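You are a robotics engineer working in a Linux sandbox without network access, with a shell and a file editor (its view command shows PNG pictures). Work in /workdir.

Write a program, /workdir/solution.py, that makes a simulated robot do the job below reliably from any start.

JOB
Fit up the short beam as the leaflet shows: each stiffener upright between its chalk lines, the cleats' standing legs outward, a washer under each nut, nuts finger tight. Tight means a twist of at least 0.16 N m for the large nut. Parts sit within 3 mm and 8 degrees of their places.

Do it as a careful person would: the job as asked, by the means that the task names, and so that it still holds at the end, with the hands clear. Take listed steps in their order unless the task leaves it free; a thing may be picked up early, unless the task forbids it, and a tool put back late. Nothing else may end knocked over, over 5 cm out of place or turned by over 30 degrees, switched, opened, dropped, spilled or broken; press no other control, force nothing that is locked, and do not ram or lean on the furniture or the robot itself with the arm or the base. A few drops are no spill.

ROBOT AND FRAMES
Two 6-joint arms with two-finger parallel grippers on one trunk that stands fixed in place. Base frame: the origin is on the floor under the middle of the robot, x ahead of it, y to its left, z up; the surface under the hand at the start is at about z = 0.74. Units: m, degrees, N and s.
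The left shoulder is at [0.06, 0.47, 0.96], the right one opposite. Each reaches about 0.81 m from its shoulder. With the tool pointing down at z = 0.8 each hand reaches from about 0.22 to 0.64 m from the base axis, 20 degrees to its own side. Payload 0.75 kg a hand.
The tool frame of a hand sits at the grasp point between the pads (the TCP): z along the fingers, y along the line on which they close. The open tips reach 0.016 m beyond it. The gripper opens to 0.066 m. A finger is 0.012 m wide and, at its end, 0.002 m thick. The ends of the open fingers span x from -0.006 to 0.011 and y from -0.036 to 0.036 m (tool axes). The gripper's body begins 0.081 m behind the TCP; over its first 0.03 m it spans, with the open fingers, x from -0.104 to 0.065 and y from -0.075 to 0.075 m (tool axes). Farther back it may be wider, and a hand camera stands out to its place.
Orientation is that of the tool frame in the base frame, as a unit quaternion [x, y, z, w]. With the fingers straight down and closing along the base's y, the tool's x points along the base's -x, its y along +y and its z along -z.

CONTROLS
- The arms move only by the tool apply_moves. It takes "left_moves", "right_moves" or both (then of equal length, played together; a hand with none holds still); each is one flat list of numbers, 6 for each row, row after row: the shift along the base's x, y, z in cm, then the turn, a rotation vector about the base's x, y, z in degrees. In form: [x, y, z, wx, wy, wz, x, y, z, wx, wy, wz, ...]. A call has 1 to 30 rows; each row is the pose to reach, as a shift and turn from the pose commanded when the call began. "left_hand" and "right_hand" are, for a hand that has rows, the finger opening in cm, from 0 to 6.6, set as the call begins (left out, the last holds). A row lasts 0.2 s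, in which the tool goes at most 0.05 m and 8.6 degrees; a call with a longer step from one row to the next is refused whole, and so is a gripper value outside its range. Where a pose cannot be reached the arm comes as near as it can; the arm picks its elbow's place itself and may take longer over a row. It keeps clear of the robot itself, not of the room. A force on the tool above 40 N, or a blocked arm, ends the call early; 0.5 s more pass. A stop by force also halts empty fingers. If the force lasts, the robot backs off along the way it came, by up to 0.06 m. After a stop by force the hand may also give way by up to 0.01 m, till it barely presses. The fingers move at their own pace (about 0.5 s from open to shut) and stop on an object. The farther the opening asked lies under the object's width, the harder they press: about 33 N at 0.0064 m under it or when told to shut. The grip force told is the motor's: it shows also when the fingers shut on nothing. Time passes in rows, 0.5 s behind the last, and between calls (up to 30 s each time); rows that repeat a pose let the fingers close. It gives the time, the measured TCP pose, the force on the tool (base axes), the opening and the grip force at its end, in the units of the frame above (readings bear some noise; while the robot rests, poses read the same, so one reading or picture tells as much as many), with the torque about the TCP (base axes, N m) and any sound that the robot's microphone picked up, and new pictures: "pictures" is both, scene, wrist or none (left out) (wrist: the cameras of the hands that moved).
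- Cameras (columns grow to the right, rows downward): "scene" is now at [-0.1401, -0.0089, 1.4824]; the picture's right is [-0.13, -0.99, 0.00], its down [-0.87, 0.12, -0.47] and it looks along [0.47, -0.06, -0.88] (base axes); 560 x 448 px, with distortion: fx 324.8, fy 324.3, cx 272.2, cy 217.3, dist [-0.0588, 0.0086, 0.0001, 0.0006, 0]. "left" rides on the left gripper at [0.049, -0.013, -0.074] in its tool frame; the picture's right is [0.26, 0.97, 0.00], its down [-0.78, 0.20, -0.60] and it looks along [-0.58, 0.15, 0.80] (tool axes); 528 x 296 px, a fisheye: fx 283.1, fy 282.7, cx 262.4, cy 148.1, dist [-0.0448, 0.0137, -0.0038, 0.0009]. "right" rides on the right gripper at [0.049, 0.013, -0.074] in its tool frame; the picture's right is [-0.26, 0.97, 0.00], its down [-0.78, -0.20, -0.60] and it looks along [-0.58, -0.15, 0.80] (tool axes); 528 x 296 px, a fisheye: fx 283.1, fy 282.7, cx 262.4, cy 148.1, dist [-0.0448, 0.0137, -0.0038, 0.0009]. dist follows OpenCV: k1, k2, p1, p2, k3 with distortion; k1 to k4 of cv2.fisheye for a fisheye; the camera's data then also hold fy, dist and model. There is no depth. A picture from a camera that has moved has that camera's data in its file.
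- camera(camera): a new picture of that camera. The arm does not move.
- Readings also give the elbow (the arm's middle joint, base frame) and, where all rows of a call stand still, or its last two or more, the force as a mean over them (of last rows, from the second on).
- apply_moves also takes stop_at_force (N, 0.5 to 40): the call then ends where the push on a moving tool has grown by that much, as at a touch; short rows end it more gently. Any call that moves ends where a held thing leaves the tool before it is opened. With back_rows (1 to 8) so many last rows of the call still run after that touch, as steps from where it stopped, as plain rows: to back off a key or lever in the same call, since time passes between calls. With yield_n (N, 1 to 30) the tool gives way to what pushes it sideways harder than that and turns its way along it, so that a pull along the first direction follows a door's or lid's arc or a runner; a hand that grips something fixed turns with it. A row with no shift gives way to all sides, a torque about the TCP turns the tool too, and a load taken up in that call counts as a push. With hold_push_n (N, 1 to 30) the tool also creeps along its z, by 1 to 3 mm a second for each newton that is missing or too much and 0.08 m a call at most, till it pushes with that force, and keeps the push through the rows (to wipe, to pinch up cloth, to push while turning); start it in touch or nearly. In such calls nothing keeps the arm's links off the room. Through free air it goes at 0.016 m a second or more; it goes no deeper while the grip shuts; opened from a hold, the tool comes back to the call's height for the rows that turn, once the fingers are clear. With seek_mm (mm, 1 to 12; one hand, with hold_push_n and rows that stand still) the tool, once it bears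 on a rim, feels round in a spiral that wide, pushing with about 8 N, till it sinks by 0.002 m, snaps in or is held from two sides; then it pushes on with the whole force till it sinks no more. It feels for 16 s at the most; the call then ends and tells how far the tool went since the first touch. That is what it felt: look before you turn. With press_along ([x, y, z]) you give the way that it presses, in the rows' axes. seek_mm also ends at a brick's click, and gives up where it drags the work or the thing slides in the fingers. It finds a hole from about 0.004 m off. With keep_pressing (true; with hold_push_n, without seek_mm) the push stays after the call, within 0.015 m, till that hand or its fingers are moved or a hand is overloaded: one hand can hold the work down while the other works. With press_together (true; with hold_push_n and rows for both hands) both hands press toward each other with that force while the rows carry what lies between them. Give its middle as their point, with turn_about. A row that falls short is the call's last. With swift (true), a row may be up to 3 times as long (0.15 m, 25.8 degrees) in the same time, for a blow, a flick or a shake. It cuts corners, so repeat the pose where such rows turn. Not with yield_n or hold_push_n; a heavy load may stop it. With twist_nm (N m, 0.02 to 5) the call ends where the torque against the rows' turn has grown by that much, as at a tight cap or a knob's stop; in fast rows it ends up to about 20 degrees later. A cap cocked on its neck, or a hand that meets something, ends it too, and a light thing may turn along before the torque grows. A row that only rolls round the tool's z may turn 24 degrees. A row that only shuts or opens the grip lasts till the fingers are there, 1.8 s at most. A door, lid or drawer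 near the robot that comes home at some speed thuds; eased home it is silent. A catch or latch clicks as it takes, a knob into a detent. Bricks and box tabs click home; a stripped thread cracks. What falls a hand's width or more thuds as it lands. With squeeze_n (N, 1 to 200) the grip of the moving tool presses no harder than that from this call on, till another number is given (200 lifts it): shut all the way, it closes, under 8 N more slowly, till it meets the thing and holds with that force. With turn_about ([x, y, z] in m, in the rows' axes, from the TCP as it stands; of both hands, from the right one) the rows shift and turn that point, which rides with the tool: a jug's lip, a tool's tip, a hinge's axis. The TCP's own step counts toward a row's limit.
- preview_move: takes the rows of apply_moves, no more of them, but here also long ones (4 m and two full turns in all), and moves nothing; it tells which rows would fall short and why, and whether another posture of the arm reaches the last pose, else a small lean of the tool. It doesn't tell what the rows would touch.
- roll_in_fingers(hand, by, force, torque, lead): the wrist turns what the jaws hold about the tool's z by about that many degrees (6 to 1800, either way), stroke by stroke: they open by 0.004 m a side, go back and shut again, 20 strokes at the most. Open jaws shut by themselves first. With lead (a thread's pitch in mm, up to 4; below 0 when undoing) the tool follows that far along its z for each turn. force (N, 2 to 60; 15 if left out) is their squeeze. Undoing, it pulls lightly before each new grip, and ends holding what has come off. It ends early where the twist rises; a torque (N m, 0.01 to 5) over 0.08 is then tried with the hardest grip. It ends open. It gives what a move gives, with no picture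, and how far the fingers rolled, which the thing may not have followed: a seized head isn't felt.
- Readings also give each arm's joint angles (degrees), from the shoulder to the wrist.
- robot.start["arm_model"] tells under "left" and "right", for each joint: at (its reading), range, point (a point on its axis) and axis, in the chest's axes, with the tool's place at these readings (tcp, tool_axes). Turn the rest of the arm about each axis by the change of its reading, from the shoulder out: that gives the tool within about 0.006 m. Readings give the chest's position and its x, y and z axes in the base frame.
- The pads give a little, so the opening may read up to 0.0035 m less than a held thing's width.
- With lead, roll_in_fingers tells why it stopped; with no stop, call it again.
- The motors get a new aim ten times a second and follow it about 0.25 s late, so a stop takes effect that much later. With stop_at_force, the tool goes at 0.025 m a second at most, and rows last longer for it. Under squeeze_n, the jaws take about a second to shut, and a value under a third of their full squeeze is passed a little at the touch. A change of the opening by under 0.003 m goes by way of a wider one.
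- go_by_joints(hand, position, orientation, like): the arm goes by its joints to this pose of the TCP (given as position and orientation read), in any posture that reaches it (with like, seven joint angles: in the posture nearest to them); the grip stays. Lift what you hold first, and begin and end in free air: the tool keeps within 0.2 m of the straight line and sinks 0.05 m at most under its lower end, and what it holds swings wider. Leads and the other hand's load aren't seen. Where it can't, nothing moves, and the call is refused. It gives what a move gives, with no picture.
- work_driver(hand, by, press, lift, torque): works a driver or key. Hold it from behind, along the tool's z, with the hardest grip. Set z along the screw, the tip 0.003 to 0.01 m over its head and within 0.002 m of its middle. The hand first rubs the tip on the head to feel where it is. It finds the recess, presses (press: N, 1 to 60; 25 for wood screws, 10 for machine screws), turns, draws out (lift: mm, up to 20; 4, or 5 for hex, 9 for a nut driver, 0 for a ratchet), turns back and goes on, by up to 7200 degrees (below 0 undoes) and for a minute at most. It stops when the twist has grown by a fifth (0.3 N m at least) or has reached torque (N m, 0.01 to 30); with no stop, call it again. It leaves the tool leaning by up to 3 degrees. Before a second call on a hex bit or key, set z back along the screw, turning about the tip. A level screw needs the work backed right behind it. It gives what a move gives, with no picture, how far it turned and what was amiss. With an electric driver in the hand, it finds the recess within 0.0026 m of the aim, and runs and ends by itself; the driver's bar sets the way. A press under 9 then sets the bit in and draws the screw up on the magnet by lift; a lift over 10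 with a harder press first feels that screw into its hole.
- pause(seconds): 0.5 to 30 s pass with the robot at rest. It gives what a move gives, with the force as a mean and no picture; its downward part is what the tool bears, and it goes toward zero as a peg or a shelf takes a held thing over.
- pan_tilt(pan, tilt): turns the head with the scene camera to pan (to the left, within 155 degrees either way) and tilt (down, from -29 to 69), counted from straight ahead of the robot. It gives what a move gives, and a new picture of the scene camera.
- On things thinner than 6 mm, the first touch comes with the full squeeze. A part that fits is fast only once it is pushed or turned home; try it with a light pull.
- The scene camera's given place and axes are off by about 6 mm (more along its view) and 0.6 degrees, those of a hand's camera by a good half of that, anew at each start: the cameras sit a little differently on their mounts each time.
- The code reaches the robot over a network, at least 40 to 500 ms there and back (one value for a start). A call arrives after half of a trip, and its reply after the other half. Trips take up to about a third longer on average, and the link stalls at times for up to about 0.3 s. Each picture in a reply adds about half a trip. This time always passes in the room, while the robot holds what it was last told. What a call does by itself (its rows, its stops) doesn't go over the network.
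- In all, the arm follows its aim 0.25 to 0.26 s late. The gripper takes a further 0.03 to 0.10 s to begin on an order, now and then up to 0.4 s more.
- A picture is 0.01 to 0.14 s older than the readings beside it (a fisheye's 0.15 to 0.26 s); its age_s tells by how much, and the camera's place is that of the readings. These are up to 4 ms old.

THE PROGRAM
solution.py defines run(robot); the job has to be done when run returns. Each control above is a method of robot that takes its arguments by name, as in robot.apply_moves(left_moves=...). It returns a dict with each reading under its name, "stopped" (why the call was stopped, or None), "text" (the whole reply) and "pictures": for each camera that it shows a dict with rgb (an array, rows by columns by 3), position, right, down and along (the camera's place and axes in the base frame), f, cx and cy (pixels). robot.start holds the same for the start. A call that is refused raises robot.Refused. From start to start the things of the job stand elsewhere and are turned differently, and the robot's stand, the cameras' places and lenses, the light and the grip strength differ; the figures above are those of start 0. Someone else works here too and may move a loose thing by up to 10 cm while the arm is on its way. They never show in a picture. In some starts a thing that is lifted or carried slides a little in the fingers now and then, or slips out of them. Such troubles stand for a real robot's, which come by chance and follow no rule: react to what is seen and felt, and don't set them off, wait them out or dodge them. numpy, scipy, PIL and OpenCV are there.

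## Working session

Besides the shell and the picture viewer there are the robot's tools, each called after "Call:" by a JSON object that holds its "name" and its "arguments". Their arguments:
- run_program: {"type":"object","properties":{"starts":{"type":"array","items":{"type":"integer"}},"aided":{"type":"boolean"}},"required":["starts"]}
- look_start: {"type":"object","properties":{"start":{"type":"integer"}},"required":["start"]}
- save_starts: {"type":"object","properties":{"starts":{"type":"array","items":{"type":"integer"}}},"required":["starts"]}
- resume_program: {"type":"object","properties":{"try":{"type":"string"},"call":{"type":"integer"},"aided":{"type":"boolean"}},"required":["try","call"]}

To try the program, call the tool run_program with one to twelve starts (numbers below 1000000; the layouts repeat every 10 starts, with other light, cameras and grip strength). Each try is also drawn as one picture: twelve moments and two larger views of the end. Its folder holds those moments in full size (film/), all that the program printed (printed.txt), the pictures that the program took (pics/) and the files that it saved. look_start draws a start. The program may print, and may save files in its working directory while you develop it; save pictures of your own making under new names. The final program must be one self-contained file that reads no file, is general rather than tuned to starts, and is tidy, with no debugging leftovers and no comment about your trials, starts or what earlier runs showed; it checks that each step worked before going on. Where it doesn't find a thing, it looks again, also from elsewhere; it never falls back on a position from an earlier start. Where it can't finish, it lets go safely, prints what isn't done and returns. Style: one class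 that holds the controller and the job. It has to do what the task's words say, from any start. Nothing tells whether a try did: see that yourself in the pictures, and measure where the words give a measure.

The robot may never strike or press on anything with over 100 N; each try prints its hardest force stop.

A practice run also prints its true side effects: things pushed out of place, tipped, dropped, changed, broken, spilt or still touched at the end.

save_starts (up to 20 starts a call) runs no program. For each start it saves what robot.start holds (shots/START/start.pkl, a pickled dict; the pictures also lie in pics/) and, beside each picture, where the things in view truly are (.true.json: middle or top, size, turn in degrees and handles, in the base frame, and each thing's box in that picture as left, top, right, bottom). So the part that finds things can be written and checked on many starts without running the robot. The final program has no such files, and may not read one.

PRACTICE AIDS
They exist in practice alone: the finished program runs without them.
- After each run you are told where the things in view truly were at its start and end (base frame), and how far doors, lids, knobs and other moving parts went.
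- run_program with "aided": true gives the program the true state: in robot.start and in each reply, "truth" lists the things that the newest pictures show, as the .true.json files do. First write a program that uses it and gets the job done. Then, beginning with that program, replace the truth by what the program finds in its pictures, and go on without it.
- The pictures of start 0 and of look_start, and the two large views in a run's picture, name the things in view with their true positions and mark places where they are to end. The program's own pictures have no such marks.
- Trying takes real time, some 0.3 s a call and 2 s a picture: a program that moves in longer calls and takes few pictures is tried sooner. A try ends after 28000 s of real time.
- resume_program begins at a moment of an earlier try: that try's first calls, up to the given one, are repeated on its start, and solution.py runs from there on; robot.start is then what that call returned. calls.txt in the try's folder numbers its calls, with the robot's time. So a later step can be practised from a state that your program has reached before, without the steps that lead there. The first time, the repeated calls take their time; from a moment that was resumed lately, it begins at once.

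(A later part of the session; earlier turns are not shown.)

View /workdir/v/a.png

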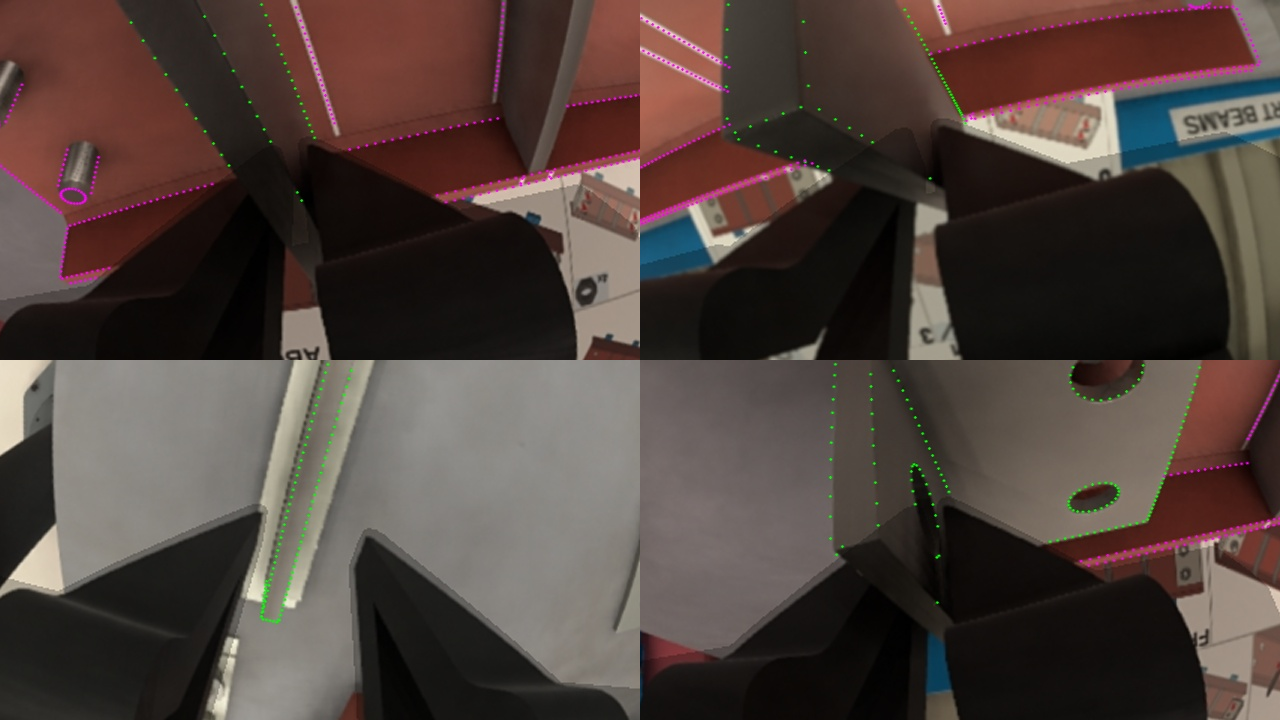

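```bash
cd /workdir; wc src/*.py; cat src/a_base.py src/b_shapes.py
```

```text
   232   1185   8748 src/a_base.py
   294   2108  16089 src/b_shapes.py
   309   2213  16932 src/c_vision.py
   290   1795  15791 src/d_control.py
   159    936   8667 src/e_find.py
   186   1330  10969 src/f_plan.py
   186   1116   9871 src/g_handle.py
   134   1017   8178 src/h_nuts.py
   137    629   6245 src/i_job.py
  1927  12329 101490 total
"""Fits up the short beam: stiffeners, cleats, washers and nuts, in the leaflet's order."""

from functools import lru_cache
from itertools import product
from types import SimpleNamespace

import cv2
import numpy as np
from scipy.optimize import linear_sum_assignment
from scipy.spatial import ConvexHull
from scipy.spatial.transform import Rotation

SIDE = {"left": 1, "right": -1}
UP = np.array([0.0, 0.0, 1.0])
DEG = np.pi / 180


# ---------------------------------------------------------------- poses (4 x 4 matrices)

def rot_x(a):
    c, s = np.cos(a), np.sin(a)
    return np.array([[1, 0, 0], [0, c, -s], [0, s, c]])


def rot_y(a):
    c, s = np.cos(a), np.sin(a)
    return np.array([[c, 0, s], [0, 1, 0], [-s, 0, c]])


def rot_z(a):
    c, s = np.cos(a), np.sin(a)
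    return np.array([[c, -s, 0], [s, c, 0], [0, 0, 1]])


def frame(point=(0, 0, 0), axes=np.eye(3)):
    pose = np.eye(4)
    pose[:3, :3], pose[:3, 3] = axes, point
    return pose


def level(point, yaw=0.0):
    return frame(point, rot_z(yaw))


def pointing(point, heading=0.0, tilt=0.0, roll=0.0):
    """A tool pose with the fingers down, their tips swung toward the heading by the tilt."""
    return frame(point, rot_z(heading) @ rot_x(roll) @ rot_y(np.pi - tilt))


def inverse(pose):
    return frame(-pose[:3, :3].T @ pose[:3, 3], pose[:3, :3].T)


def carry(pose, points):
    return np.asarray(points, float) @ pose[:3, :3].T + pose[:3, 3]


def shifted(pose, shift):
    return frame(pose[:3, 3] + shift, pose[:3, :3])


def turn_of(axes):
    return Rotation.from_matrix(axes).as_rotvec()


def twist(step):
    return frame(step[:3], Rotation.from_rotvec(step[3:]).as_matrix())


def untwist(pose):
    return np.r_[pose[:3, 3], turn_of(pose[:3, :3])]


def gap(start, end):
    """Shift and turn from one pose to another, in the axes in which both are given."""
    return np.r_[end[:3, 3] - start[:3, 3], turn_of(end[:3, :3] @ start[:3, :3].T)]


def moved(pose, step):
    return frame(pose[:3, 3] + step[:3], Rotation.from_rotvec(step[3:]).as_matrix() @ pose[:3, :3])


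def between(start, end, stride, turn=6 * DEG):
    """Poses on the straight way from start (left out) to end."""
    step = gap(start, end)
    count = int(max(np.linalg.norm(step[:3]) / stride, np.linalg.norm(step[3:]) / turn)) + 1
    return [moved(start, step * (i + 1) / count) for i in range(count)]


def adjoint(pose):
    axes = pose[:3, :3]
    return np.block([[axes, np.cross(pose[:3, 3], axes.T).T], [np.zeros((3, 3)), axes]])


def yaw_of(pose):
    return np.arctan2(pose[1, 0], pose[0, 0])


def heading_of(tool):
    return np.arctan2(-tool[0, 1], tool[1, 1])


def lean_of(pose):
    return np.arccos(np.clip(pose[2, 2], -1, 1))


def wrap(angle, period=2 * np.pi):
    return (angle + period / 2) % period - period / 2


def apart(a, b):
    """Level distance between two poses."""
    return np.linalg.norm(a[:2, 3] - b[:2, 3])


# ---------------------------------------------------------------- the arms

SHOULDER = {hand: np.array([0.06, 0.47 * side, 0.96]) for hand, side in SIDE.items()}
UPPER_ARM, FOREARM, WRIST_TO_TCP, REACH = np.array([0.05955, 0.0, 0.3]), 0.3, 0.1997, 0.602
TOOL_AXES = np.array([[0.0, 0, 1], [0, 1, 0], [-1, 0, 0]])
MOUNT = {"left": twist(np.array([0.04887, -0.01327, -0.0738, -0.54311, -0.4185, 1.26417])),
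         "right": twist(np.array([0.04887, 0.01327, -0.0738, -0.44648, -0.58197, 1.7599]))}


def chain(hand, q):
    """The tool's pose at these joint angles, with a point on each joint's axis and the axes."""
    waist = rot_z(q[0])
    upper = waist @ rot_y(q[1])
    fore = upper @ rot_y(q[2])
    pitch = fore @ rot_x(q[3]) @ rot_y(q[4])
    spin = pitch @ rot_x(q[5])
    shoulder = SHOULDER[hand]
    elbow = shoulder + upper @ UPPER_ARM
    wrist = elbow + fore[:, 0] * FOREARM
    tool = frame(wrist + spin[:, 0] * WRIST_TO_TCP, spin @ TOOL_AXES)
    points = np.array([shoulder, shoulder, elbow, wrist, wrist, wrist])
    axes = np.array([UP, waist[:, 1], waist[:, 1], fore[:, 0], pitch[:, 1], spin[:, 0]])
    return tool, points, axes


def forward(hand, q):
    return chain(hand, q)[0]


def jacobian(hand, q, about=None):
    tool, points, axes = chain(hand, q)
    return np.r_[np.cross(axes, (tool[:3, 3] if about is None else about) - points).T, axes.T]


def stretch(hand, tool):
    """Distance from the shoulder to the wrist."""
    return np.linalg.norm(tool[:3, 3] - tool[:3, 2] * WRIST_TO_TCP - SHOULDER[hand])


def solve_joints(hand, tool):
    """Joint angles for a tool pose, elbow up; beyond reach, those of the stretched arm."""
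    wrist = tool[:3, 3] - tool[:3, 2] * WRIST_TO_TCP - SHOULDER[hand]
    upper = np.linalg.norm(UPPER_ARM)
    span = min(np.linalg.norm(wrist), upper + FOREARM - 0.002)
    waist, rise = np.arctan2(wrist[1], wrist[0]), np.arctan2(wrist[2], np.hypot(*wrist[:2]))
    at_shoulder = np.arccos(np.clip((upper ** 2 + span ** 2 - FOREARM ** 2) / (2 * upper * span), -1, 1))
    at_wrist = np.arccos(np.clip((FOREARM ** 2 + span ** 2 - upper ** 2) / (2 * FOREARM * span), -1, 1))
    shoulder = np.arctan2(UPPER_ARM[2], UPPER_ARM[0]) - rise - at_shoulder
    rest = (rot_z(waist) @ rot_y(at_wrist - rise)).T @ tool[:3, :3] @ TOOL_AXES.T
    return np.array([waist, shoulder, at_wrist - rise - shoulder, np.arctan2(rest[1, 0], -rest[2, 0]),
                     np.arccos(np.clip(rest[0, 0], -1, 1)), np.arctan2(rest[0, 1], rest[0, 2])])


def read_pose(reply, hand):
    return frame(reply[hand + "_position"], Rotation.from_quat(reply[hand + "_orientation"]).as_matrix())


def read_joints(reply, hand):
    """The motors' angles, sharpened with the finer reading of the tool's position."""
    angles, side = np.radians(reply[hand + "_joint angles"]), SIDE[hand]
    q = np.array([-side * angles[0], angles[1], angles[3] - np.pi / 2, -side * angles[4], angles[5],
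                  -side * angles[6]])
    trust = np.r_[[1 / 0.00007] * 3, [1 / 0.0012] * 3]
    rows = jacobian(hand, q) * trust[:, None]
    miss = gap(forward(hand, q), read_pose(reply, hand)) * trust
    return q + np.linalg.solve(rows.T @ rows + np.eye(6) / 0.001 ** 2, rows.T @ miss)


def weights(hand, q, load):
    """The torques on the joints from the arm's own weight and from its load."""
    tool, points, axes = chain(hand, q)
    shoulder, elbow, wrist = points[1:4]
    masses = [(1, (shoulder + elbow) / 2, 0.8), (2, 0.55 * elbow + 0.45 * wrist, 0.35),
              (3, 0.1 * elbow + 0.9 * wrist, 0.4), (5, tool[:3, 3] - 0.125 * tool[:3, 2], 0.6)]
    own = sum(np.where(np.arange(6) <= last, (axes * np.cross(at - points, -9.81 * mass * UP)).sum(1), 0)
              for last, at, mass in masses)
    return own, (axes * np.cross(tool[:3, 3] - points, -9.81 * load * UP)).sum(1)


def shoulder_torque(hand, q, load):
    return sum(weights(hand, q, load))[1]


def rest_band(hand, q, load):
    """How far each joint rests from its aim after turning forward (row 0) or backward (row 1)."""
    own, held = weights(hand, q, load)
    sag = np.array([0, 0.23, 0.13, 0, 0, 0]) * own + np.array([0, 0.23, 0.25, 0.5, 0.5, 0]) * held
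    friction = np.array([0.18, 0.65, 0.3, 0.2, 0.22, 0.24]) + np.array([0, 0.088, 0.07, 0, 0, 0]) * np.abs(own + held)
    return np.array([sag - friction, sag + friction]) * DEG


def with_shoulder_at(hand, q, angle, point):
    """Joint angles that keep a point of the tool frame in place with the shoulder at another angle; the tool leans."""
    goal, free, trust = forward(hand, q) @ frame(point), np.arange(6) != 1, np.repeat([1, 0.01], 3)
    q = np.where(free, q, angle)
    for _ in range(6):
        now = forward(hand, q) @ frame(point)
        rows = jacobian(hand, q, now[:3, 3])[:, free] * trust[:, None]
        q[free] += np.clip(np.linalg.lstsq(rows, gap(now, goal) * trust, rcond=None)[0], -0.3, 0.3)
    return q


def to_polar(hand, tool):
    """A tool pose as the wrist's radius and bearing from the shoulder, height, heading from the bearing, tilt, roll."""
    x, y, _ = tool[:3, 3] - tool[:3, 2] * WRIST_TO_TCP - SHOULDER[hand]
    bearing, axes = np.arctan2(y, x), tool[:3, :3]
    return np.array([np.hypot(x, y), bearing, tool[2, 3], wrap(heading_of(tool) - bearing),
                     np.arctan2(-axes[2, 0], -axes[2, 2]), np.arcsin(axes[2, 1])])


def from_polar(hand, polar, reach=0.598):
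    """The pose for these polar values, drawn in toward the shoulder where it is out of reach."""
    radius, bearing, height, heading, tilt, roll = polar
    tool = pointing((0, 0, height), bearing + heading, tilt, roll)
    wrist = tool[:3, 3] - tool[:3, 2] * WRIST_TO_TCP - SHOULDER[hand]
    radius = min(radius, np.sqrt(reach ** 2 - wrist[2] ** 2))
    return shifted(tool, (radius * rot_z(bearing)[:, 0] - wrist) * (1, 1, 0))


# ---------------------------------------------------------------- shapes of the things
# An edge is a table of samples: place (3), step to the next sample (3), is-a-bright-line, weight.
# A solid is a convex body with its planes and corners. A post is a cylinder, whose outline depends on the view.

def line(a, b, step=0.003, bright=False, weight=1.0):
    a, b = np.array(a, float), np.array(b, float)
    count = max(2, round(np.linalg.norm(b - a) / step))
    places = a + np.outer((np.arange(count) + 0.5) / count, b - a)
    return np.c_[places, np.tile(np.r_[(b - a) / count, bright, weight], (count, 1))]


def path(corners, closed=False, **style):
    corners = list(corners) + [corners[0]] * closed
    return np.vstack([line(a, b, **style) for a, b in zip(corners, corners[1:])])


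def ring(centre, radius, count=24, axes=(0, 1), weight=1.0):
    angle = (np.arange(count) + 0.5) * 2 * np.pi / count
    u, v = np.eye(3)[list(axes)]
    out = np.outer(np.cos(angle), u) + np.outer(np.sin(angle), v)
    ahead = np.outer(-np.sin(angle), u) + np.outer(np.cos(angle), v)
    return np.c_[np.array(centre) + radius * out, ahead * radius * 2 * np.pi / count, np.tile([0, weight], (count, 1))]


def solid(planes, corners):
    return SimpleNamespace(planes=planes, corners=corners, low=corners.min(0), high=corners.max(0))


def hull(corners):
    body = ConvexHull(np.array(corners, float))
    distinct = np.unique(np.round(body.equations, 6), axis=0, return_index=True)[1]
    return solid(body.equations[distinct], body.points[body.vertices])


def box(low, high):
    return hull(list(product(*zip(low, high))))


def drum(x, y, radius, low, high):
    return hull([(x + radius * np.cos(a), y + radius * np.sin(a), z)
                 for a in np.arange(16) * np.pi / 8 for z in (low, high)])


def rectangle(half_x, half_y, z):
    return [(-half_x, -half_y, z), (half_x, -half_y, z), (half_x, half_y, z), (-half_x, half_y, z)]


def wire(body, step):
    """Points along the edges of a solid."""
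    faces = ConvexHull(body.corners).simplices
    pairs = {tuple(sorted((face[i], face[i - 1]))) for face in faces for i in range(3)}
    return np.vstack([body.corners] + [line(*body.corners[list(pair)], step)[:, :3] for pair in sorted(pairs)])


def shape(edges=(), solids=(), posts=(), step=None):
    """With a step, the shape also gets points to test against the solids of others."""
    return SimpleNamespace(edges=np.vstack([np.zeros((0, 8)), *edges]), solids=list(solids), posts=list(posts),
                           points=np.vstack([wire(body, step) for body in solids]) if step else None)


def placed(thing, pose):
    return [solid(body.planes @ inverse(pose), carry(pose, body.corners)) for body in thing.solids]


def depth_in(body, points):
    """How deep points lie in a solid; below zero outside."""
    return -(points @ body.planes[:, :3].T + body.planes[:, 3]).max(1)


def joined(thing, other, pose):
    """One shape of a thing and another that stands at this pose in its frame."""
    edges = np.c_[carry(pose, other.edges[:, :3]), other.edges[:, 3:6] @ pose[:3, :3].T, other.edges[:, 6:]]
    return shape([thing.edges, edges], thing.solids + placed(other, pose), thing.posts)


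def clearance(thing, pose, solids, enough=0.012):
    points, back, least = carry(pose, thing.points), inverse(pose), enough
    low, high = points.min(0) - enough, points.max(0) + enough
    for body in solids:
        if (body.low < high).all() and (body.high > low).all():
            corners = carry(back, body.corners)
            near = points[((points > body.low - enough) & (points < body.high + enough)).all(1)]
            least = min(least, -depth_in(body, near).max(initial=-enough),
                        *(-depth_in(own, corners).max() for own in thing.solids))
    return least


# The beam's frame lies under its middle, on the bearers, with y along it.
BENCH_Z, BEARER, FLANGE_TOP, WEB_TOP, STUD_TOP = 0.74, 0.012, 0.082, 0.0435, 0.0684
HALF_LENGTH, HALF_OUTER, HALF_INNER = 0.2, 0.08, 0.0726
STUD_X, STUD_Y, CHALK_Y = 0.028, 0.15, 0.045


def beam_shape():
    end, outer, inner, fillet = HALF_LENGTH, HALF_OUTER, HALF_INNER, 0.0053
    edges, posts = [], []
    solids = [box((-inner, -end, FLANGE_TOP - WEB_TOP), (inner, end, WEB_TOP))]
    for a in (-1, 1):
        solids += [box((a * inner, -end, 0), (a * outer, end, FLANGE_TOP)),
                   box((-0.1, a * 0.08, -BEARER), (0.1, a * 0.12, 0))]
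        for x, z, weight in ((outer, FLANGE_TOP, 1), (inner, FLANGE_TOP, 1), (outer, 0, 0.5),
                             (inner, WEB_TOP + fillet, 0.5)):
            edges.append(line((a * x, -end, z), (a * x, end, z), 0.004, weight=weight))
        edges.append(line((-0.066, a * end, WEB_TOP), (0.066, a * end, WEB_TOP)))
        for b in (-1, 1):
            chalk, x, y = a * CHALK_Y + b * 0.0075, a * STUD_X, b * STUD_Y
            edges += [line((a * outer, b * end, 0), (a * outer, b * end, FLANGE_TOP)),
                      line((a * inner, b * end, WEB_TOP + fillet), (a * inner, b * end, FLANGE_TOP)),
                      line((-0.06, chalk, WEB_TOP), (0.06, chalk, WEB_TOP), bright=True),
                      line((a * inner, chalk, FLANGE_TOP), (a * outer, chalk, FLANGE_TOP), bright=True),
                      path([(a * 0.083, b * 0.08, 0), (a * 0.1, b * 0.08, 0), (a * 0.1, b * 0.12, 0),
                            (a * 0.083, b * 0.12, 0)], weight=0.4),
                      ring((x, y, STUD_TOP), 0.00592, weight=2)]
            solids.append(drum(x, y, 0.008, WEB_TOP, STUD_TOP - 0.001))
            posts.append((np.array([x, y, WEB_TOP]), np.array([x, y, STUD_TOP - 0.002]), 0.008))
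    return shape(edges, solids, posts)


# The frame of any other thing lies in the middle of its underside.
PLATE_HALF, PLATE_THICK, PLATE_TALL = 0.072, 0.008, 0.038
CLEAT_BACK, CLEAT_HALF, CLEAT_TALL, CLEAT_THICK, CLEAT_HOLE_X = 0.0375, 0.055, 0.05, 0.006, -0.0125
WASHER_RADIUS, WASHER_THICK = 0.015, 0.004
NUT_FLATS, NUT_TALL, PITCH = 0.024, 0.013, 0.002
SLOT_Z, PEG_Z, PEGS_X = 0.003, 0.016, (np.arange(4) - 1.5) * 0.054


def plate_shape(snipe=0.008):
    a, b, top = PLATE_HALF, PLATE_THICK / 2, PLATE_TALL
    profile = [(-a, top), (-a, snipe), (snipe - a, 0), (a - snipe, 0), (a, snipe), (a, top)]
    edges = [path([(x, y, z) for x, z in profile], closed=True) for y in (-b, b)]
    edges += [line((x, -b, top), (x, b, top), 0.0015, weight=2) for x in (-a, a)]
    return shape(edges, [hull([(x, y, z) for x, z in profile for y in (-b, b)])], step=0.005)


def cleat_shape(bore=0.0089, hole_z=0.0314):
    """The standing leg is at the +x end."""
    back, half, tall, thick = CLEAT_BACK, CLEAT_HALF, CLEAT_TALL, CLEAT_THICK
    profile = [(-back, 0), (-back, thick), (back - thick, thick), (back - thick, tall), (back, tall), (back, 0)]
    edges = [path([(x, y, z) for x, z in profile], closed=True) for y in (-half, half)]
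    edges += [line((x, -half, z), (x, half, z), weight=0.6 if z == 0 else 1) for x, z in profile]
    for y in (-STUD_X, STUD_X):
        edges.append(ring((CLEAT_HOLE_X, y, thick), bore, weight=2))
        edges += [ring((x, y, hole_z), bore, axes=(1, 2), weight=0.6) for x in (back - thick, back)]
    legs = [box((-back, -half, 0), (back, half, thick)), box((back - thick, -half, 0), (back, half, tall))]
    return shape(edges, legs, step=0.005)


def washer_shape(bore=0.0086):
    top = WASHER_THICK
    return shape([ring((0, 0, top), WASHER_RADIUS, 40), ring((0, 0, top), bore, 28),
                  ring((0, 0, 0), WASHER_RADIUS, 40, weight=0.7)], [drum(0, 0, WASHER_RADIUS, 0, top)], step=0.02)


def nut_shape(bore=0.008):
    """A flat faces along x."""
    corners = [(NUT_FLATS / np.sqrt(3) * np.cos(a), NUT_FLATS / np.sqrt(3) * np.sin(a))
               for a in (np.arange(6) + 0.5) * np.pi / 3]
    edges = [path([(x, y, z) for x, y in corners], closed=True, step=0.002) for z in (0, NUT_TALL)]
    edges += [line((x, y, 0), (x, y, NUT_TALL), 0.002) for x, y in corners]
    edges.append(ring((0, 0, NUT_TALL), bore, weight=0.6))
    return shape(edges, [hull([(x, y, z) for x, y in corners for z in (0, NUT_TALL)])], step=0.007)


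def lugs(start, end, half):
    return [path([(a * start, -half, 0.0013), (a * end, -half, 0.0013), (a * end, half, 0.0013),
                  (a * start, half, 0.0013)]) for a in (-1, 1)]


def holder_shape(long=0.0807, half=0.0152, top=0.012):
    edges = [path(rectangle(long, half, top), closed=True), *lugs(long, 0.0947, half)]
    edges += [line((-long, y, 0), (long, y, 0), weight=0.5) for y in (-half, half)]
    return shape(edges, [box((-long, -half, 0), (long, half, top)), box((-0.095, -half, 0), (0.095, half, 0.002))])


def rack_shape(long=0.1, half=0.0165, top=0.004):
    edges = [path(rectangle(long, half, top), closed=True), *lugs(long, 0.1145, half)]
    edges += [ring((x, 0, PEG_Z + WASHER_THICK), 0.008, 12) for x in PEGS_X]
    posts = [drum(x, 0, 0.0115, top, PEG_Z) for x in PEGS_X]
    return shape(edges, [box((-0.115, -half, 0), (0.115, half, top))] + posts)


def leaflet_shape(half=0.2125, foot=-0.0893, head=0.06, top=0.266):
    """The sheet leans back toward +x."""
    sheet = [(foot, -half, 0), (head, -half, top), (head, half, top), (foot, half, 0)]
    return shape([path(sheet, closed=True, step=0.006)], [hull(sheet + [(0.1, -0.1, 0), (0.1, 0.1, 0)])])


SHAPES = {"beam": beam_shape(), "holder": holder_shape(), "rack": rack_shape(), "leaflet": leaflet_shape(),
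          "stiffener": plate_shape(), "cleat": cleat_shape(), "washer": washer_shape(), "nut": nut_shape()}
SHAPES["full holder"] = joined(SHAPES["holder"], SHAPES["stiffener"], level((0, 0, SLOT_Z)))
PERIOD = {"beam": 180, "full holder": 180, "rack": 180, "leaflet": 360, "stiffener": 180, "cleat": 360, "washer": 10,
          "nut": 60}
TONE = {"nut": (0, 0.62), "full holder": (1.2, np.inf), "rack": (1.2, np.inf)}
PLATFORM = box((-0.3, -0.7, 0.7), (0.184, 0.7, 0.862))


def part_kind(seats, width, opening, release, mass, tips, lead, entry, probe, hover):
    """Seats are in the beam's frame. The fingertips reach down to tips, and lead ahead of the middle when tilted.
    Coming down, the part first meets the beam at entry over its seat, and is surely in after a further probe."""
    return SimpleNamespace(**locals())


STUDS = [(a * STUD_X, b * STUD_Y) for b in (1, -1) for a in (1, -1)]
KINDS = {
    "stiffener": part_kind([level((0, a * CHALK_Y, WEB_TOP)) for a in (1, -1)], width=PLATE_THICK, opening=0.026,
                           release=0.02, mass=0.34, tips=0.014, lead=0.01, entry=FLANGE_TOP - WEB_TOP, probe=0.013, hover=0.05),
    "cleat": part_kind([level((0, a * (STUD_Y - CLEAT_HOLE_X), WEB_TOP), a * np.pi / 2) for a in (1, -1)],
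                       width=CLEAT_THICK, opening=0.026, release=0.02, mass=0.6, tips=0.02, lead=0.012, entry=STUD_TOP - WEB_TOP,
                       probe=0.01, hover=0.048),
    "washer": part_kind([level((x, y, WEB_TOP + CLEAT_THICK)) for x, y in STUDS], width=2 * WASHER_RADIUS,
                        opening=0.04, release=0.034, mass=0.0, tips=-0.004, lead=0.008, entry=STUD_TOP - WEB_TOP - CLEAT_THICK,
                        probe=0.009, hover=0.035),
    "nut": part_kind([level((x, y, WEB_TOP + CLEAT_THICK + WASHER_THICK)) for x, y in STUDS], width=NUT_FLATS,
                     opening=0.036, release=0.032, mass=0.0, tips=0.0035, lead=0.007,
                     entry=STUD_TOP - WEB_TOP - CLEAT_THICK - WASHER_THICK, probe=0.003, hover=0.032)}


def grip_pose(kind, tilt, tips, along=0.0, turn=0):
    """The tool's pose in the frame of a part that it holds."""
    lean, heading = np.sin(tilt * DEG), (turn + 90 * (kind in ("cleat", "nut"))) * DEG
    middle = np.array([CLEAT_BACK - CLEAT_THICK / 2 if kind == "cleat" else 0, 0, tips + max(0.011 * lean, -0.006 * lean)])
    middle += along * rot_z(heading - wrap(turn * DEG, np.pi) * (kind == "cleat"))[:, 0]
    tool = pointing(middle, heading, tilt * DEG)
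    return shifted(tool, rot_z(heading)[:, 0] * KINDS[kind].lead * lean - TIP * tool[:3, 2])


def grips_for(kind, on_bench=False, dragging=False):
    """The grips worth trying on a kind of part. One that only drags it may be off centre and askew."""
    facts, tilts = KINDS[kind], (0, 10, -10, 20, -20, 25, 30, 33, 36, 40, 43, 46, 50)
    offsets, turns = {"stiffener": ((0, -0.01, -0.02), (0,)), "cleat": ((0, -0.008), (0, 180))}.get(kind, ((0,), (0,)))
    if kind == "washer" and on_bench:
        tilts = tilts[:4]
    elif dragging:
        tilts = (0, -15, 15, 25, 35, 45)
        offsets, turns = {"stiffener": ((0, -0.03, 0.03), (0,)), "nut": ((0, -0.003), (0, 15, 30, 45)),
                          "cleat": ((0, -0.025, 0.025, -0.042, 0.042), (0, 180, 25, -25, 155, 205))}[kind]
    grips = []
    for hand, tilt, along, turn in product(SIDE, tilts, offsets, turns):
        tips = 0.0005 if kind == "washer" and on_bench else facts.tips + 0.006 * (kind == "stiffener" and tilt > 42)
        cost = (tilt / 40) ** 2 + abs(along) * (15 if dragging else 60) + (turn % 180 > 0)
        grips.append(SimpleNamespace(hand=hand, cost=cost, pose=grip_pose(kind, tilt, tips, along, turn),
                                     opening=facts.opening + 0.012 * (kind == "cleat" and turn % 180 > 0)))
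    return grips


def on_nut(way, point, turn):
    """The tool's pose on a nut at a point. Beyond the way's plain turns it rolls about its own z instead."""
    grip, plain = way.grip.pose, np.clip(turn, *way.turns)
    middle = frame(carry(inverse(grip), NUT_TALL / 2 * UP))
    return level(point, plain) @ grip @ middle @ level((0, 0, 0), (turn - plain) / grip[2, 2]) @ inverse(middle)


# The hand in the tool frame; a finger's y counts outward from the jaw's face.
TIP = 0.016


def on_finger(points, side, opening):
    return np.array([(x, side * (opening / 2 + y), z) for x, y, z in points])


@lru_cache(maxsize=64)
def finger_shape(opening):
    """The fingers as the hand's camera sees them."""
    far_edge = [(-0.0009, 0.0001, 0.014), (-0.0103, 0.0027, -0.012), (-0.0204, 0.0055, -0.04)]
    back_edge = [(0.01, 0.003, 0.014), (0.0125, 0.0087, 0.001), (0.0151, 0.0144, -0.012), (0.0184, 0.021, -0.028)]
    tip_edge = [(0.0104, 0, 0.0162), (-0.0001, -0.0001, 0.016)]
    window_edge = [(0.0037, 0.00185, -0.0026), (0.0115, 0.0061, -0.0435)]
    blade = tip_edge + far_edge + back_edge + [(0.0104, 0.002, TIP), (0, 0.002, TIP), (-0.0103, 0.0144, -0.012),
                                               (0.021, 0.0257, -0.04), (0.0204, 0.0055, -0.038),
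                                               (-0.0204, 0.0257, -0.04)]
    heel = [(x, y, z) for x, z in ((0.021, -0.039), (0.031, -0.048), (0.033, -0.056), (0.028, -0.068),
                                   (-0.029, -0.068), (-0.0204, -0.039)) for y in (0.0055, 0.031)]
    edges, bodies = [], []
    for side in (-1, 1):
        edges += [path(on_finger(tip_edge, side, opening), step=0.0013, weight=2)]
        edges += [path(on_finger(points, side, opening), step=0.002) for points in (far_edge, back_edge, window_edge)]
        bodies += [wire(hull(on_finger(points, side, opening)), 0.005) for points in (blade, heel)]
    return shape(edges), bodies


@lru_cache(maxsize=64)
def hand_shape(hand, opening):
    """The room that the hand takes: fingers, rail, camera, housing and wrist."""
    outline = ((-0.006, TIP, 0, 0.002), (0.011, TIP, 0, 0.002), (-0.022, -0.04, 0.004, 0.026),
               (0.032, -0.049, 0.005, 0.028), (-0.025, -0.08, 0.005, 0.03), (0.028, -0.08, 0.005, 0.03))
    finger = [(x, y, z) for x, z, *sides in outline for y in sides]
    camera = [(x, MOUNT[hand][1, 3] * 1.15 + y, z) for y in (-0.01, 0.01)
              for x, z in ((0.02, -0.085), (0.053, -0.071), (0.066, -0.082), (0.06, -0.097), (0.02, -0.105))]
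    solids = [hull(on_finger(finger, side, opening)) for side in (-1, 1)]
    solids += [hull(camera), box((-0.024, -0.075, -0.11), (0.024, 0.075, -0.078)),
               box((-0.104, -0.035, -0.135), (-0.02, 0.035, -0.095)), box((-0.035, -0.035, -0.23), (0.035, 0.035, -0.1))]
    return shape(solids=solids, step=0.007)
```

```bash
cd /workdir; cat src/d_control.py
```

```text
# ---------------------------------------------------------------- the controller and the job

PARKED = {hand: pointing((0.25, 0.47 * side, 1.02)) for hand, side in SIDE.items()}
SAFE_HEIGHT, PRESS, LIFT_TORQUE = 0.11, 0.006, 9.9
TIGHT, WRIST_FRICTION = 0.24, 0.03
VIEWS = [(-0.12, 0.17, 0.23, -25, 10, 0.066), (-0.07, 0.2, 0.18, -80, 0, 0.045), (-0.1, 0.12, 0.15, 20, 15, 0.066),
         (-0.12, 0.1, 0.18, -30, -15, 0.03), (-0.03, 0.15, 0.135, -45, 20, 0.066)]


def cheapest(options):
    return min(options, key=lambda option: option.cost, default=None)


class BeamFitter:
    """Finds the parts, moves the arms by what the hand cameras see, and fits up the beam."""

    def __init__(self, robot):
        self.robot, self.reply = robot, robot.start
        self.arms = {hand: SimpleNamespace(
            aim=read_pose(robot.start, hand), aim_known=False, opening=0.066, part=None, hold=None, load=0.0,
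            strength=LIFT_TORQUE, trim=np.zeros((2, 6)), offsets=np.zeros(6), mount=np.eye(4), slack=np.zeros(6))
            for hand in SIDE}
        self.beam, self.beam_guess, self.bench, self.sightings, self.things = None, None, None, [], []
        self.searched, self.inspected = False, False
        self.faults = RuntimeError, ValueError, cv2.error, robot.Refused
        self.errors, self.doubt = np.zeros(30), np.diag(self.error_priors() ** 2)

    # ------------------------------------------------------------ calibration

    @staticmethod
    def error_priors():
        """Likely sizes of the errors: the beam's pose, then each arm's joints and camera mount."""
        arm = np.r_[np.array([1.2, 1.0, 1.0, 2.5, 2.0, 3.0]) * DEG, [0.0025] * 3, [0.25 * DEG] * 3]
        return np.r_[0.008, 0.008, 0.003, 0.05 * DEG, 0.05 * DEG, 1 * DEG, arm, arm]

    @staticmethod
    def slots(hand):
        first = 6 if hand == "left" else 18
        return slice(first, first + 6), slice(first + 6, first + 12)

    def camera_pose(self, hand, q, told, slack=0.0):
        arm = self.arms[hand]
        return forward(hand, q + arm.offsets + slack) @ inverse(forward(hand, q)) @ told @ arm.mount

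    def predict(self, hand, q, told):
        """How the camera should see the beam (the fingers, if q is None), and the errors' effect on that."""
        joints, mount = self.slots(hand)
        arm, effect = self.arms[hand], np.zeros((6, 30))
        if q is None:
            view = inverse(MOUNT[hand] @ arm.mount)
        else:
            view = inverse(self.camera_pose(hand, q, told)) @ self.beam
            effect[:, :6] = np.eye(6)
            back = np.kron(np.eye(2), self.beam[:3, :3].T)
            effect[:, joints] = -back @ jacobian(hand, q + arm.offsets, self.beam[:3, 3])
        effect[:, mount] = -adjoint(inverse(view))
        return view, effect

    def calibrate(self):
        """Least squares over all sightings for the beam's pose, the joints' offsets and the camera mounts."""
        prior, before = np.diag(self.error_priors() ** -2.0), self.beam
        for _ in range(3):
            normal, pull = prior.copy(), -prior @ self.errors
            for hand, q, told, seen, info in self.sightings:
                view, effect = self.predict(hand, q, told)
                miss = untwist(inverse(view) @ seen)
                weighted = effect.T @ info / np.sqrt(1 + miss @ info @ miss / 20)
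                normal, pull = normal + weighted @ effect, pull + weighted @ miss
            self.doubt = np.linalg.inv(normal)
            self.errors = self.errors + self.doubt @ pull
            self.beam = self.beam_guess @ twist(self.errors[:6])
            for hand, arm in self.arms.items():
                joints, mount = self.slots(hand)
                arm.offsets, arm.mount = self.errors[joints], twist(self.errors[mount])
        for thing in self.things:
            thing.pose = self.beam @ inverse(before) @ thing.pose

    def record(self, hand, q, told, seen, info, play):
        """Keeps a sighting, trusted no further than the play (a spread) that the model leaves out."""
        info = 0.4 * info
        info = info - info @ play @ np.linalg.solve(np.eye(play.shape[1]) + play.T @ info @ play, play.T @ info)
        self.sightings.append((hand, q, told, seen, info))
        self.calibrate()

    def sight_fingers(self, hand, pic):
        view, effect = self.predict(hand, None, None)
        play = spread_of((0.0002, 0.0005, 0.0003), 0.1)
        spread = np.linalg.cholesky(effect @ self.doubt @ effect.T + play @ play.T)
        bare = SimpleNamespace(**{**vars(pic), "pose": np.eye(4), "free": np.ones_like(pic.free)})
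        fit = search(bare, finger_shape(round(self.arms[hand].opening, 4))[0], view, spread)
        if fit and fit.share > 0.75:
            self.record(hand, None, None, fit.pose, fit.info, play)
        return fit

    def sight_beam(self, hand, pic):
        """Finds the camera's true pose from the beam; a hand without a load learns from it for good."""
        arm, q = self.arms[hand], self.joints(hand)
        view, effect = self.predict(hand, q, pic.told)
        bend = np.array([0.04, 0.04, 0.05, 0.1, 0.1, 0.1]) * DEG * (1 + 5 * arm.load)
        play = effect[:, self.slots(hand)[0]] * bend
        spread = np.linalg.cholesky(effect @ self.doubt @ effect.T + play @ play.T)
        fit = search(pic, SHAPES["beam"], pic.pose @ view, spread, self.solids(fixed=False), tries=6)
        if not fit or fit.size < 25 or fit.share < 0.6:
            return None
        seen = inverse(pic.pose) @ fit.pose
        if not arm.load:
            self.record(hand, q, pic.told, seen, fit.info, play)
            view = self.predict(hand, q, pic.told)[0]
        weighted = play.T @ fit.info * 0.4
        arm.slack = bend * np.linalg.solve(np.eye(6) + weighted @ play, weighted @ untwist(inverse(view) @ seen))
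        pic.pose = self.camera_pose(hand, q, pic.told, arm.slack)
        return fit

    def hand_picture(self, hand):
        """The hand's newest picture with its true pose, the fingers masked out."""
        if hand not in self.reply.get("pictures", {}):
            self.reply = {**self.reply, **self.robot.camera(camera=hand)}
        arm, pic = self.arms[hand], picture(self.reply["pictures"][hand])
        pic.pose = self.camera_pose(hand, self.joints(hand), pic.told, arm.slack)
        for body in finger_shape(round(self.reply[hand + "_grip_width"], 3))[1]:
            cover(pic, carry(inverse(MOUNT[hand] @ arm.mount), body))
        return pic

    def learn_arm(self, hand):
        """Looks at the beam and the fingers from several postures."""
        side, seen = SIDE[hand], 0
        for x, y, z, heading, tilt, opening in VIEWS:
            goal = pointing(self.beam[:3, 3] + (x, side * y, z), side * heading * DEG, tilt * DEG)
            self.move(hand, from_polar(hand, to_polar(hand, goal), 0.58), opening=opening, look=True)
            self.sight_fingers(hand, self.hand_picture(hand))
            seen += bool(self.sight_beam(hand, self.hand_picture(hand)))
        return seen >= 3

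    # ------------------------------------------------------------ motion

    def joints(self, hand):
        return read_joints(self.reply, hand)

    def tool(self, hand):
        """Where the tool truly is."""
        arm = self.arms[hand]
        return forward(hand, self.joints(hand) + arm.offsets + arm.slack)

    def motor_angles(self, hand, tool):
        arm = self.arms[hand]
        return solve_joints(hand, tool) - arm.offsets - arm.slack

    def resting_aim(self, hand, q):
        """The aim at which the arm rests at these angles; after a stop the robot sets about the same."""
        return forward(hand, q - rest_band(hand, q, self.arms[hand].load).mean(0))

    def send(self, hand, aims, opening=None, look=False, swift=False, **options):
        """Plays the aims row by row. Returns why they were stopped, or None."""
        arm, rows, last = self.arms[hand], [], self.arms[hand].aim
        pace, options = (3, {**options, "swift": True}) if swift else (1, options)
        for aim in aims:
            rows += between(last, aim, 0.048 * pace, 8.3 * DEG * pace)
            last = aim
        while rows:
            count = next((i for i, row in enumerate(rows[:30]) if np.linalg.norm(gap(arm.aim, row)[3:]) > 2.7), 30)
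            part, rows = rows[:count], rows[count:]
            call = {hand + "_moves": [float(value) for row in part
                                      for value in gap(arm.aim, row) * np.repeat([100, 1 / DEG], 3)], **options}
            if opening is not None:
                call[hand + "_hand"], arm.opening, opening = round(100 * opening, 2), opening, None
            if look and not rows:
                call["pictures"] = "wrist"
            self.reply = self.robot.apply_moves(**call)
            arm.aim = part[-1]
            stop = self.reply["stopped"] or next((key for key in self.reply if "out of reach" in key), None)
            if stop:
                arm.aim, arm.aim_known = self.resting_aim(hand, self.joints(hand)), False
                return stop
        return None

    def overloaded(self, hand, q):
        """Whether the shoulder can only hold or lower its load here, but not raise it."""
        arm = self.arms[hand]
        return arm.load > 0 and shoulder_torque(hand, q, arm.load) > arm.strength

    def track_for(self, hand, poses):
        """Motor angles from here through the poses. An overloaded shoulder stays, and the tool leans instead."""
        track = [self.joints(hand)]
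        for pose in poses:
            q = self.motor_angles(hand, pose)
            if q[1] < track[-1][1] and self.overloaded(hand, track[-1]):
                q = with_shoulder_at(hand, q, track[-1][1], self.arms[hand].hold[:3, 3])
            track.append(q)
        return np.array(track)

    def follow(self, hand, poses, opening=None, wait=0, look=False, free=True, **options):
        """Leads the tool through these true poses, each joint's aim set ahead by its sag and friction.
        In free air it learns from where the arm ends up, and a stop is a fault; otherwise the stop is returned."""
        arm, start, track = self.arms[hand], self.joints(hand), self.track_for(hand, poses)
        low, high = rest_band(hand, start, arm.load) + arm.trim
        place = np.clip((start - solve_joints(hand, arm.aim) - low) / (high - low), 0.15, 0.85)
        aims, turned = [arm.aim] * wait, start.copy()
        for previous, q in zip(track, track[1:]):
            going = np.abs(q - turned) > (0.03 if free else 0.12) * DEG
            new_place = np.where(going, q < turned, place)
            if np.abs(new_place - place)[1:3].max() > 0.4:
                low, high = rest_band(hand, previous, arm.load) + arm.trim
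                aims.append(forward(hand, previous - low - new_place * (high - low)))
            place, turned = new_place, np.where(going, q, turned)
            low, high = rest_band(hand, q, arm.load) + arm.trim
            aims.append(forward(hand, q - low - place * (high - low)))
        stop = self.send(hand, aims + aims[-1:] * (free + look), opening, look, **options)
        if stop and "blocked" in stop and (torque := shoulder_torque(hand, self.joints(hand), arm.load)) > 9:
            arm.strength = min(arm.strength, torque - 0.2)
        if free and stop:
            raise RuntimeError(f"the {hand} arm's move ended early: {stop}")
        if free:
            miss = gap(forward(hand, track[-1]), forward(hand, self.joints(hand)))[:3]
            lever = jacobian(hand, track[-1])[:3, :3]
            share = np.linalg.solve(lever.T @ lever + 0.006 * np.eye(3), lever.T @ miss)
            for joint in np.flatnonzero(np.isin(place[:3], (0, 1)) & (np.linalg.norm(miss) < 0.008)):
                arm.trim[int(place[joint]), joint] += 0.35 * share[joint]
            arm.trim += np.outer([-0.5, 0.5], np.maximum(arm.trim[0] - arm.trim[1] - 0.6 * (high - low), 0))
        return stop

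    def move(self, hand, goal, stride=0.03, **options):
        return self.follow(hand, between(self.tool(hand), goal, stride), **options)

    def settle(self, hand, goal, within=0.0007, tries=4):
        """Creeps onto a pose in free air."""
        for _ in range(tries):
            miss = gap(*(forward(hand, q) for q in self.track_for(hand, [goal])))
            if np.linalg.norm(miss[:3] * (1, 1, 0.5)) < within and np.linalg.norm(miss[3:]) < 0.7 * DEG:
                return
            self.follow(hand, [goal])

    def relax(self, hand, opening):
        """Lets the arm bear only itself and press on nothing, then opens the fingers."""
        arm = self.arms[hand]
        arm.load = 0.0
        self.send(hand, [self.resting_aim(hand, self.joints(hand))])
        self.send(hand, [arm.aim], opening)

    def jump(self, hand, goal):
        """Goes to a pose by the joints, after which the arm's aim is known exactly."""
        arm, aim = self.arms[hand], self.resting_aim(hand, self.motor_angles(hand, goal))
        self.reply = self.robot.go_by_joints(hand=hand, position=aim[:3, 3].tolist(),
                                             orientation=Rotation.from_matrix(aim[:3, :3]).as_quat().tolist(),
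                                             like=list(self.reply[hand + "_joint angles"]))
        arm.aim_known = not self.reply["stopped"]
        arm.aim = aim if arm.aim_known else self.resting_aim(hand, self.joints(hand))

    def bulk(self, hand):
        """The shapes that go with the hand, and their poses in the tool frame."""
        arm = self.arms[hand]
        if arm.part:
            return [(hand_shape(hand, KINDS[arm.part.kind].width), np.eye(4)), (SHAPES[arm.part.kind], arm.hold)]
        return [(hand_shape(hand, round(arm.opening, 3)), np.eye(4))]

    def aloft(self, hand, tool):
        """The pose raised, if need be, till the hand and its load are above all that lies on the bench."""
        lowest = min(carry(tool @ pose, thing.points)[:, 2].min() for thing, pose in self.bulk(hand))
        return shifted(tool, max(self.beam[2, 3] + SAFE_HEIGHT - lowest, 0) * UP)

    def travel(self, hand, goal, **options):
        """Rises, swings round the shoulder clear of the leaflet, and comes down on the goal."""
        arm, start = self.arms[hand], self.tool(hand)
        first, last = (to_polar(hand, self.aloft(hand, pose)) for pose in (start, goal))
        way = last - first
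        count = int(max(np.linalg.norm(way[:3] * (1, max(first[0], last[0]), 1)) / 0.035,
                        np.hypot(way[1] + way[3], way[4]) / (7.5 * DEG))) + 2
        tall = [PLATFORM] + [body for thing in self.things if thing.kind == "leaflet"
                             for body in placed(SHAPES["leaflet"], thing.pose)]
        swings = []
        for pull, lift in ((0, 0), (0.04, 0), (0, 0.04), (0.08, 0.03), (0.14, 0.06)):
            swing = [from_polar(hand, first + way * share + np.sin(np.pi * share) * np.array([-pull, 0, lift, 0, 0, 0]))
                     for share in np.linspace(0, 1, count + 1)]
            swing = [from_polar(hand, to_polar(hand, self.aloft(hand, pose))) for pose in swing]
            room = min(clearance(thing, tool @ pose, tall) for tool in swing[1:-1] for thing, pose in self.bulk(hand))
            swings.append((room, swing))
            if room > 0.01:
                break
        swing = max(swings, key=lambda option: option[0])[1]
        poses = between(start, swing[0], 0.03)
        if not arm.aim_known:
            self.follow(hand, poses, free=False)
            self.jump(hand, self.tool(hand))
            poses = []
        self.follow(hand, poses + swing + between(swing[-1], goal, 0.03), **options)

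    def park(self, hand):
        if np.linalg.norm(self.tool(hand)[:3, 3] - PARKED[hand][:3, 3]) > 0.03:
            self.travel(hand, PARKED[hand])
```

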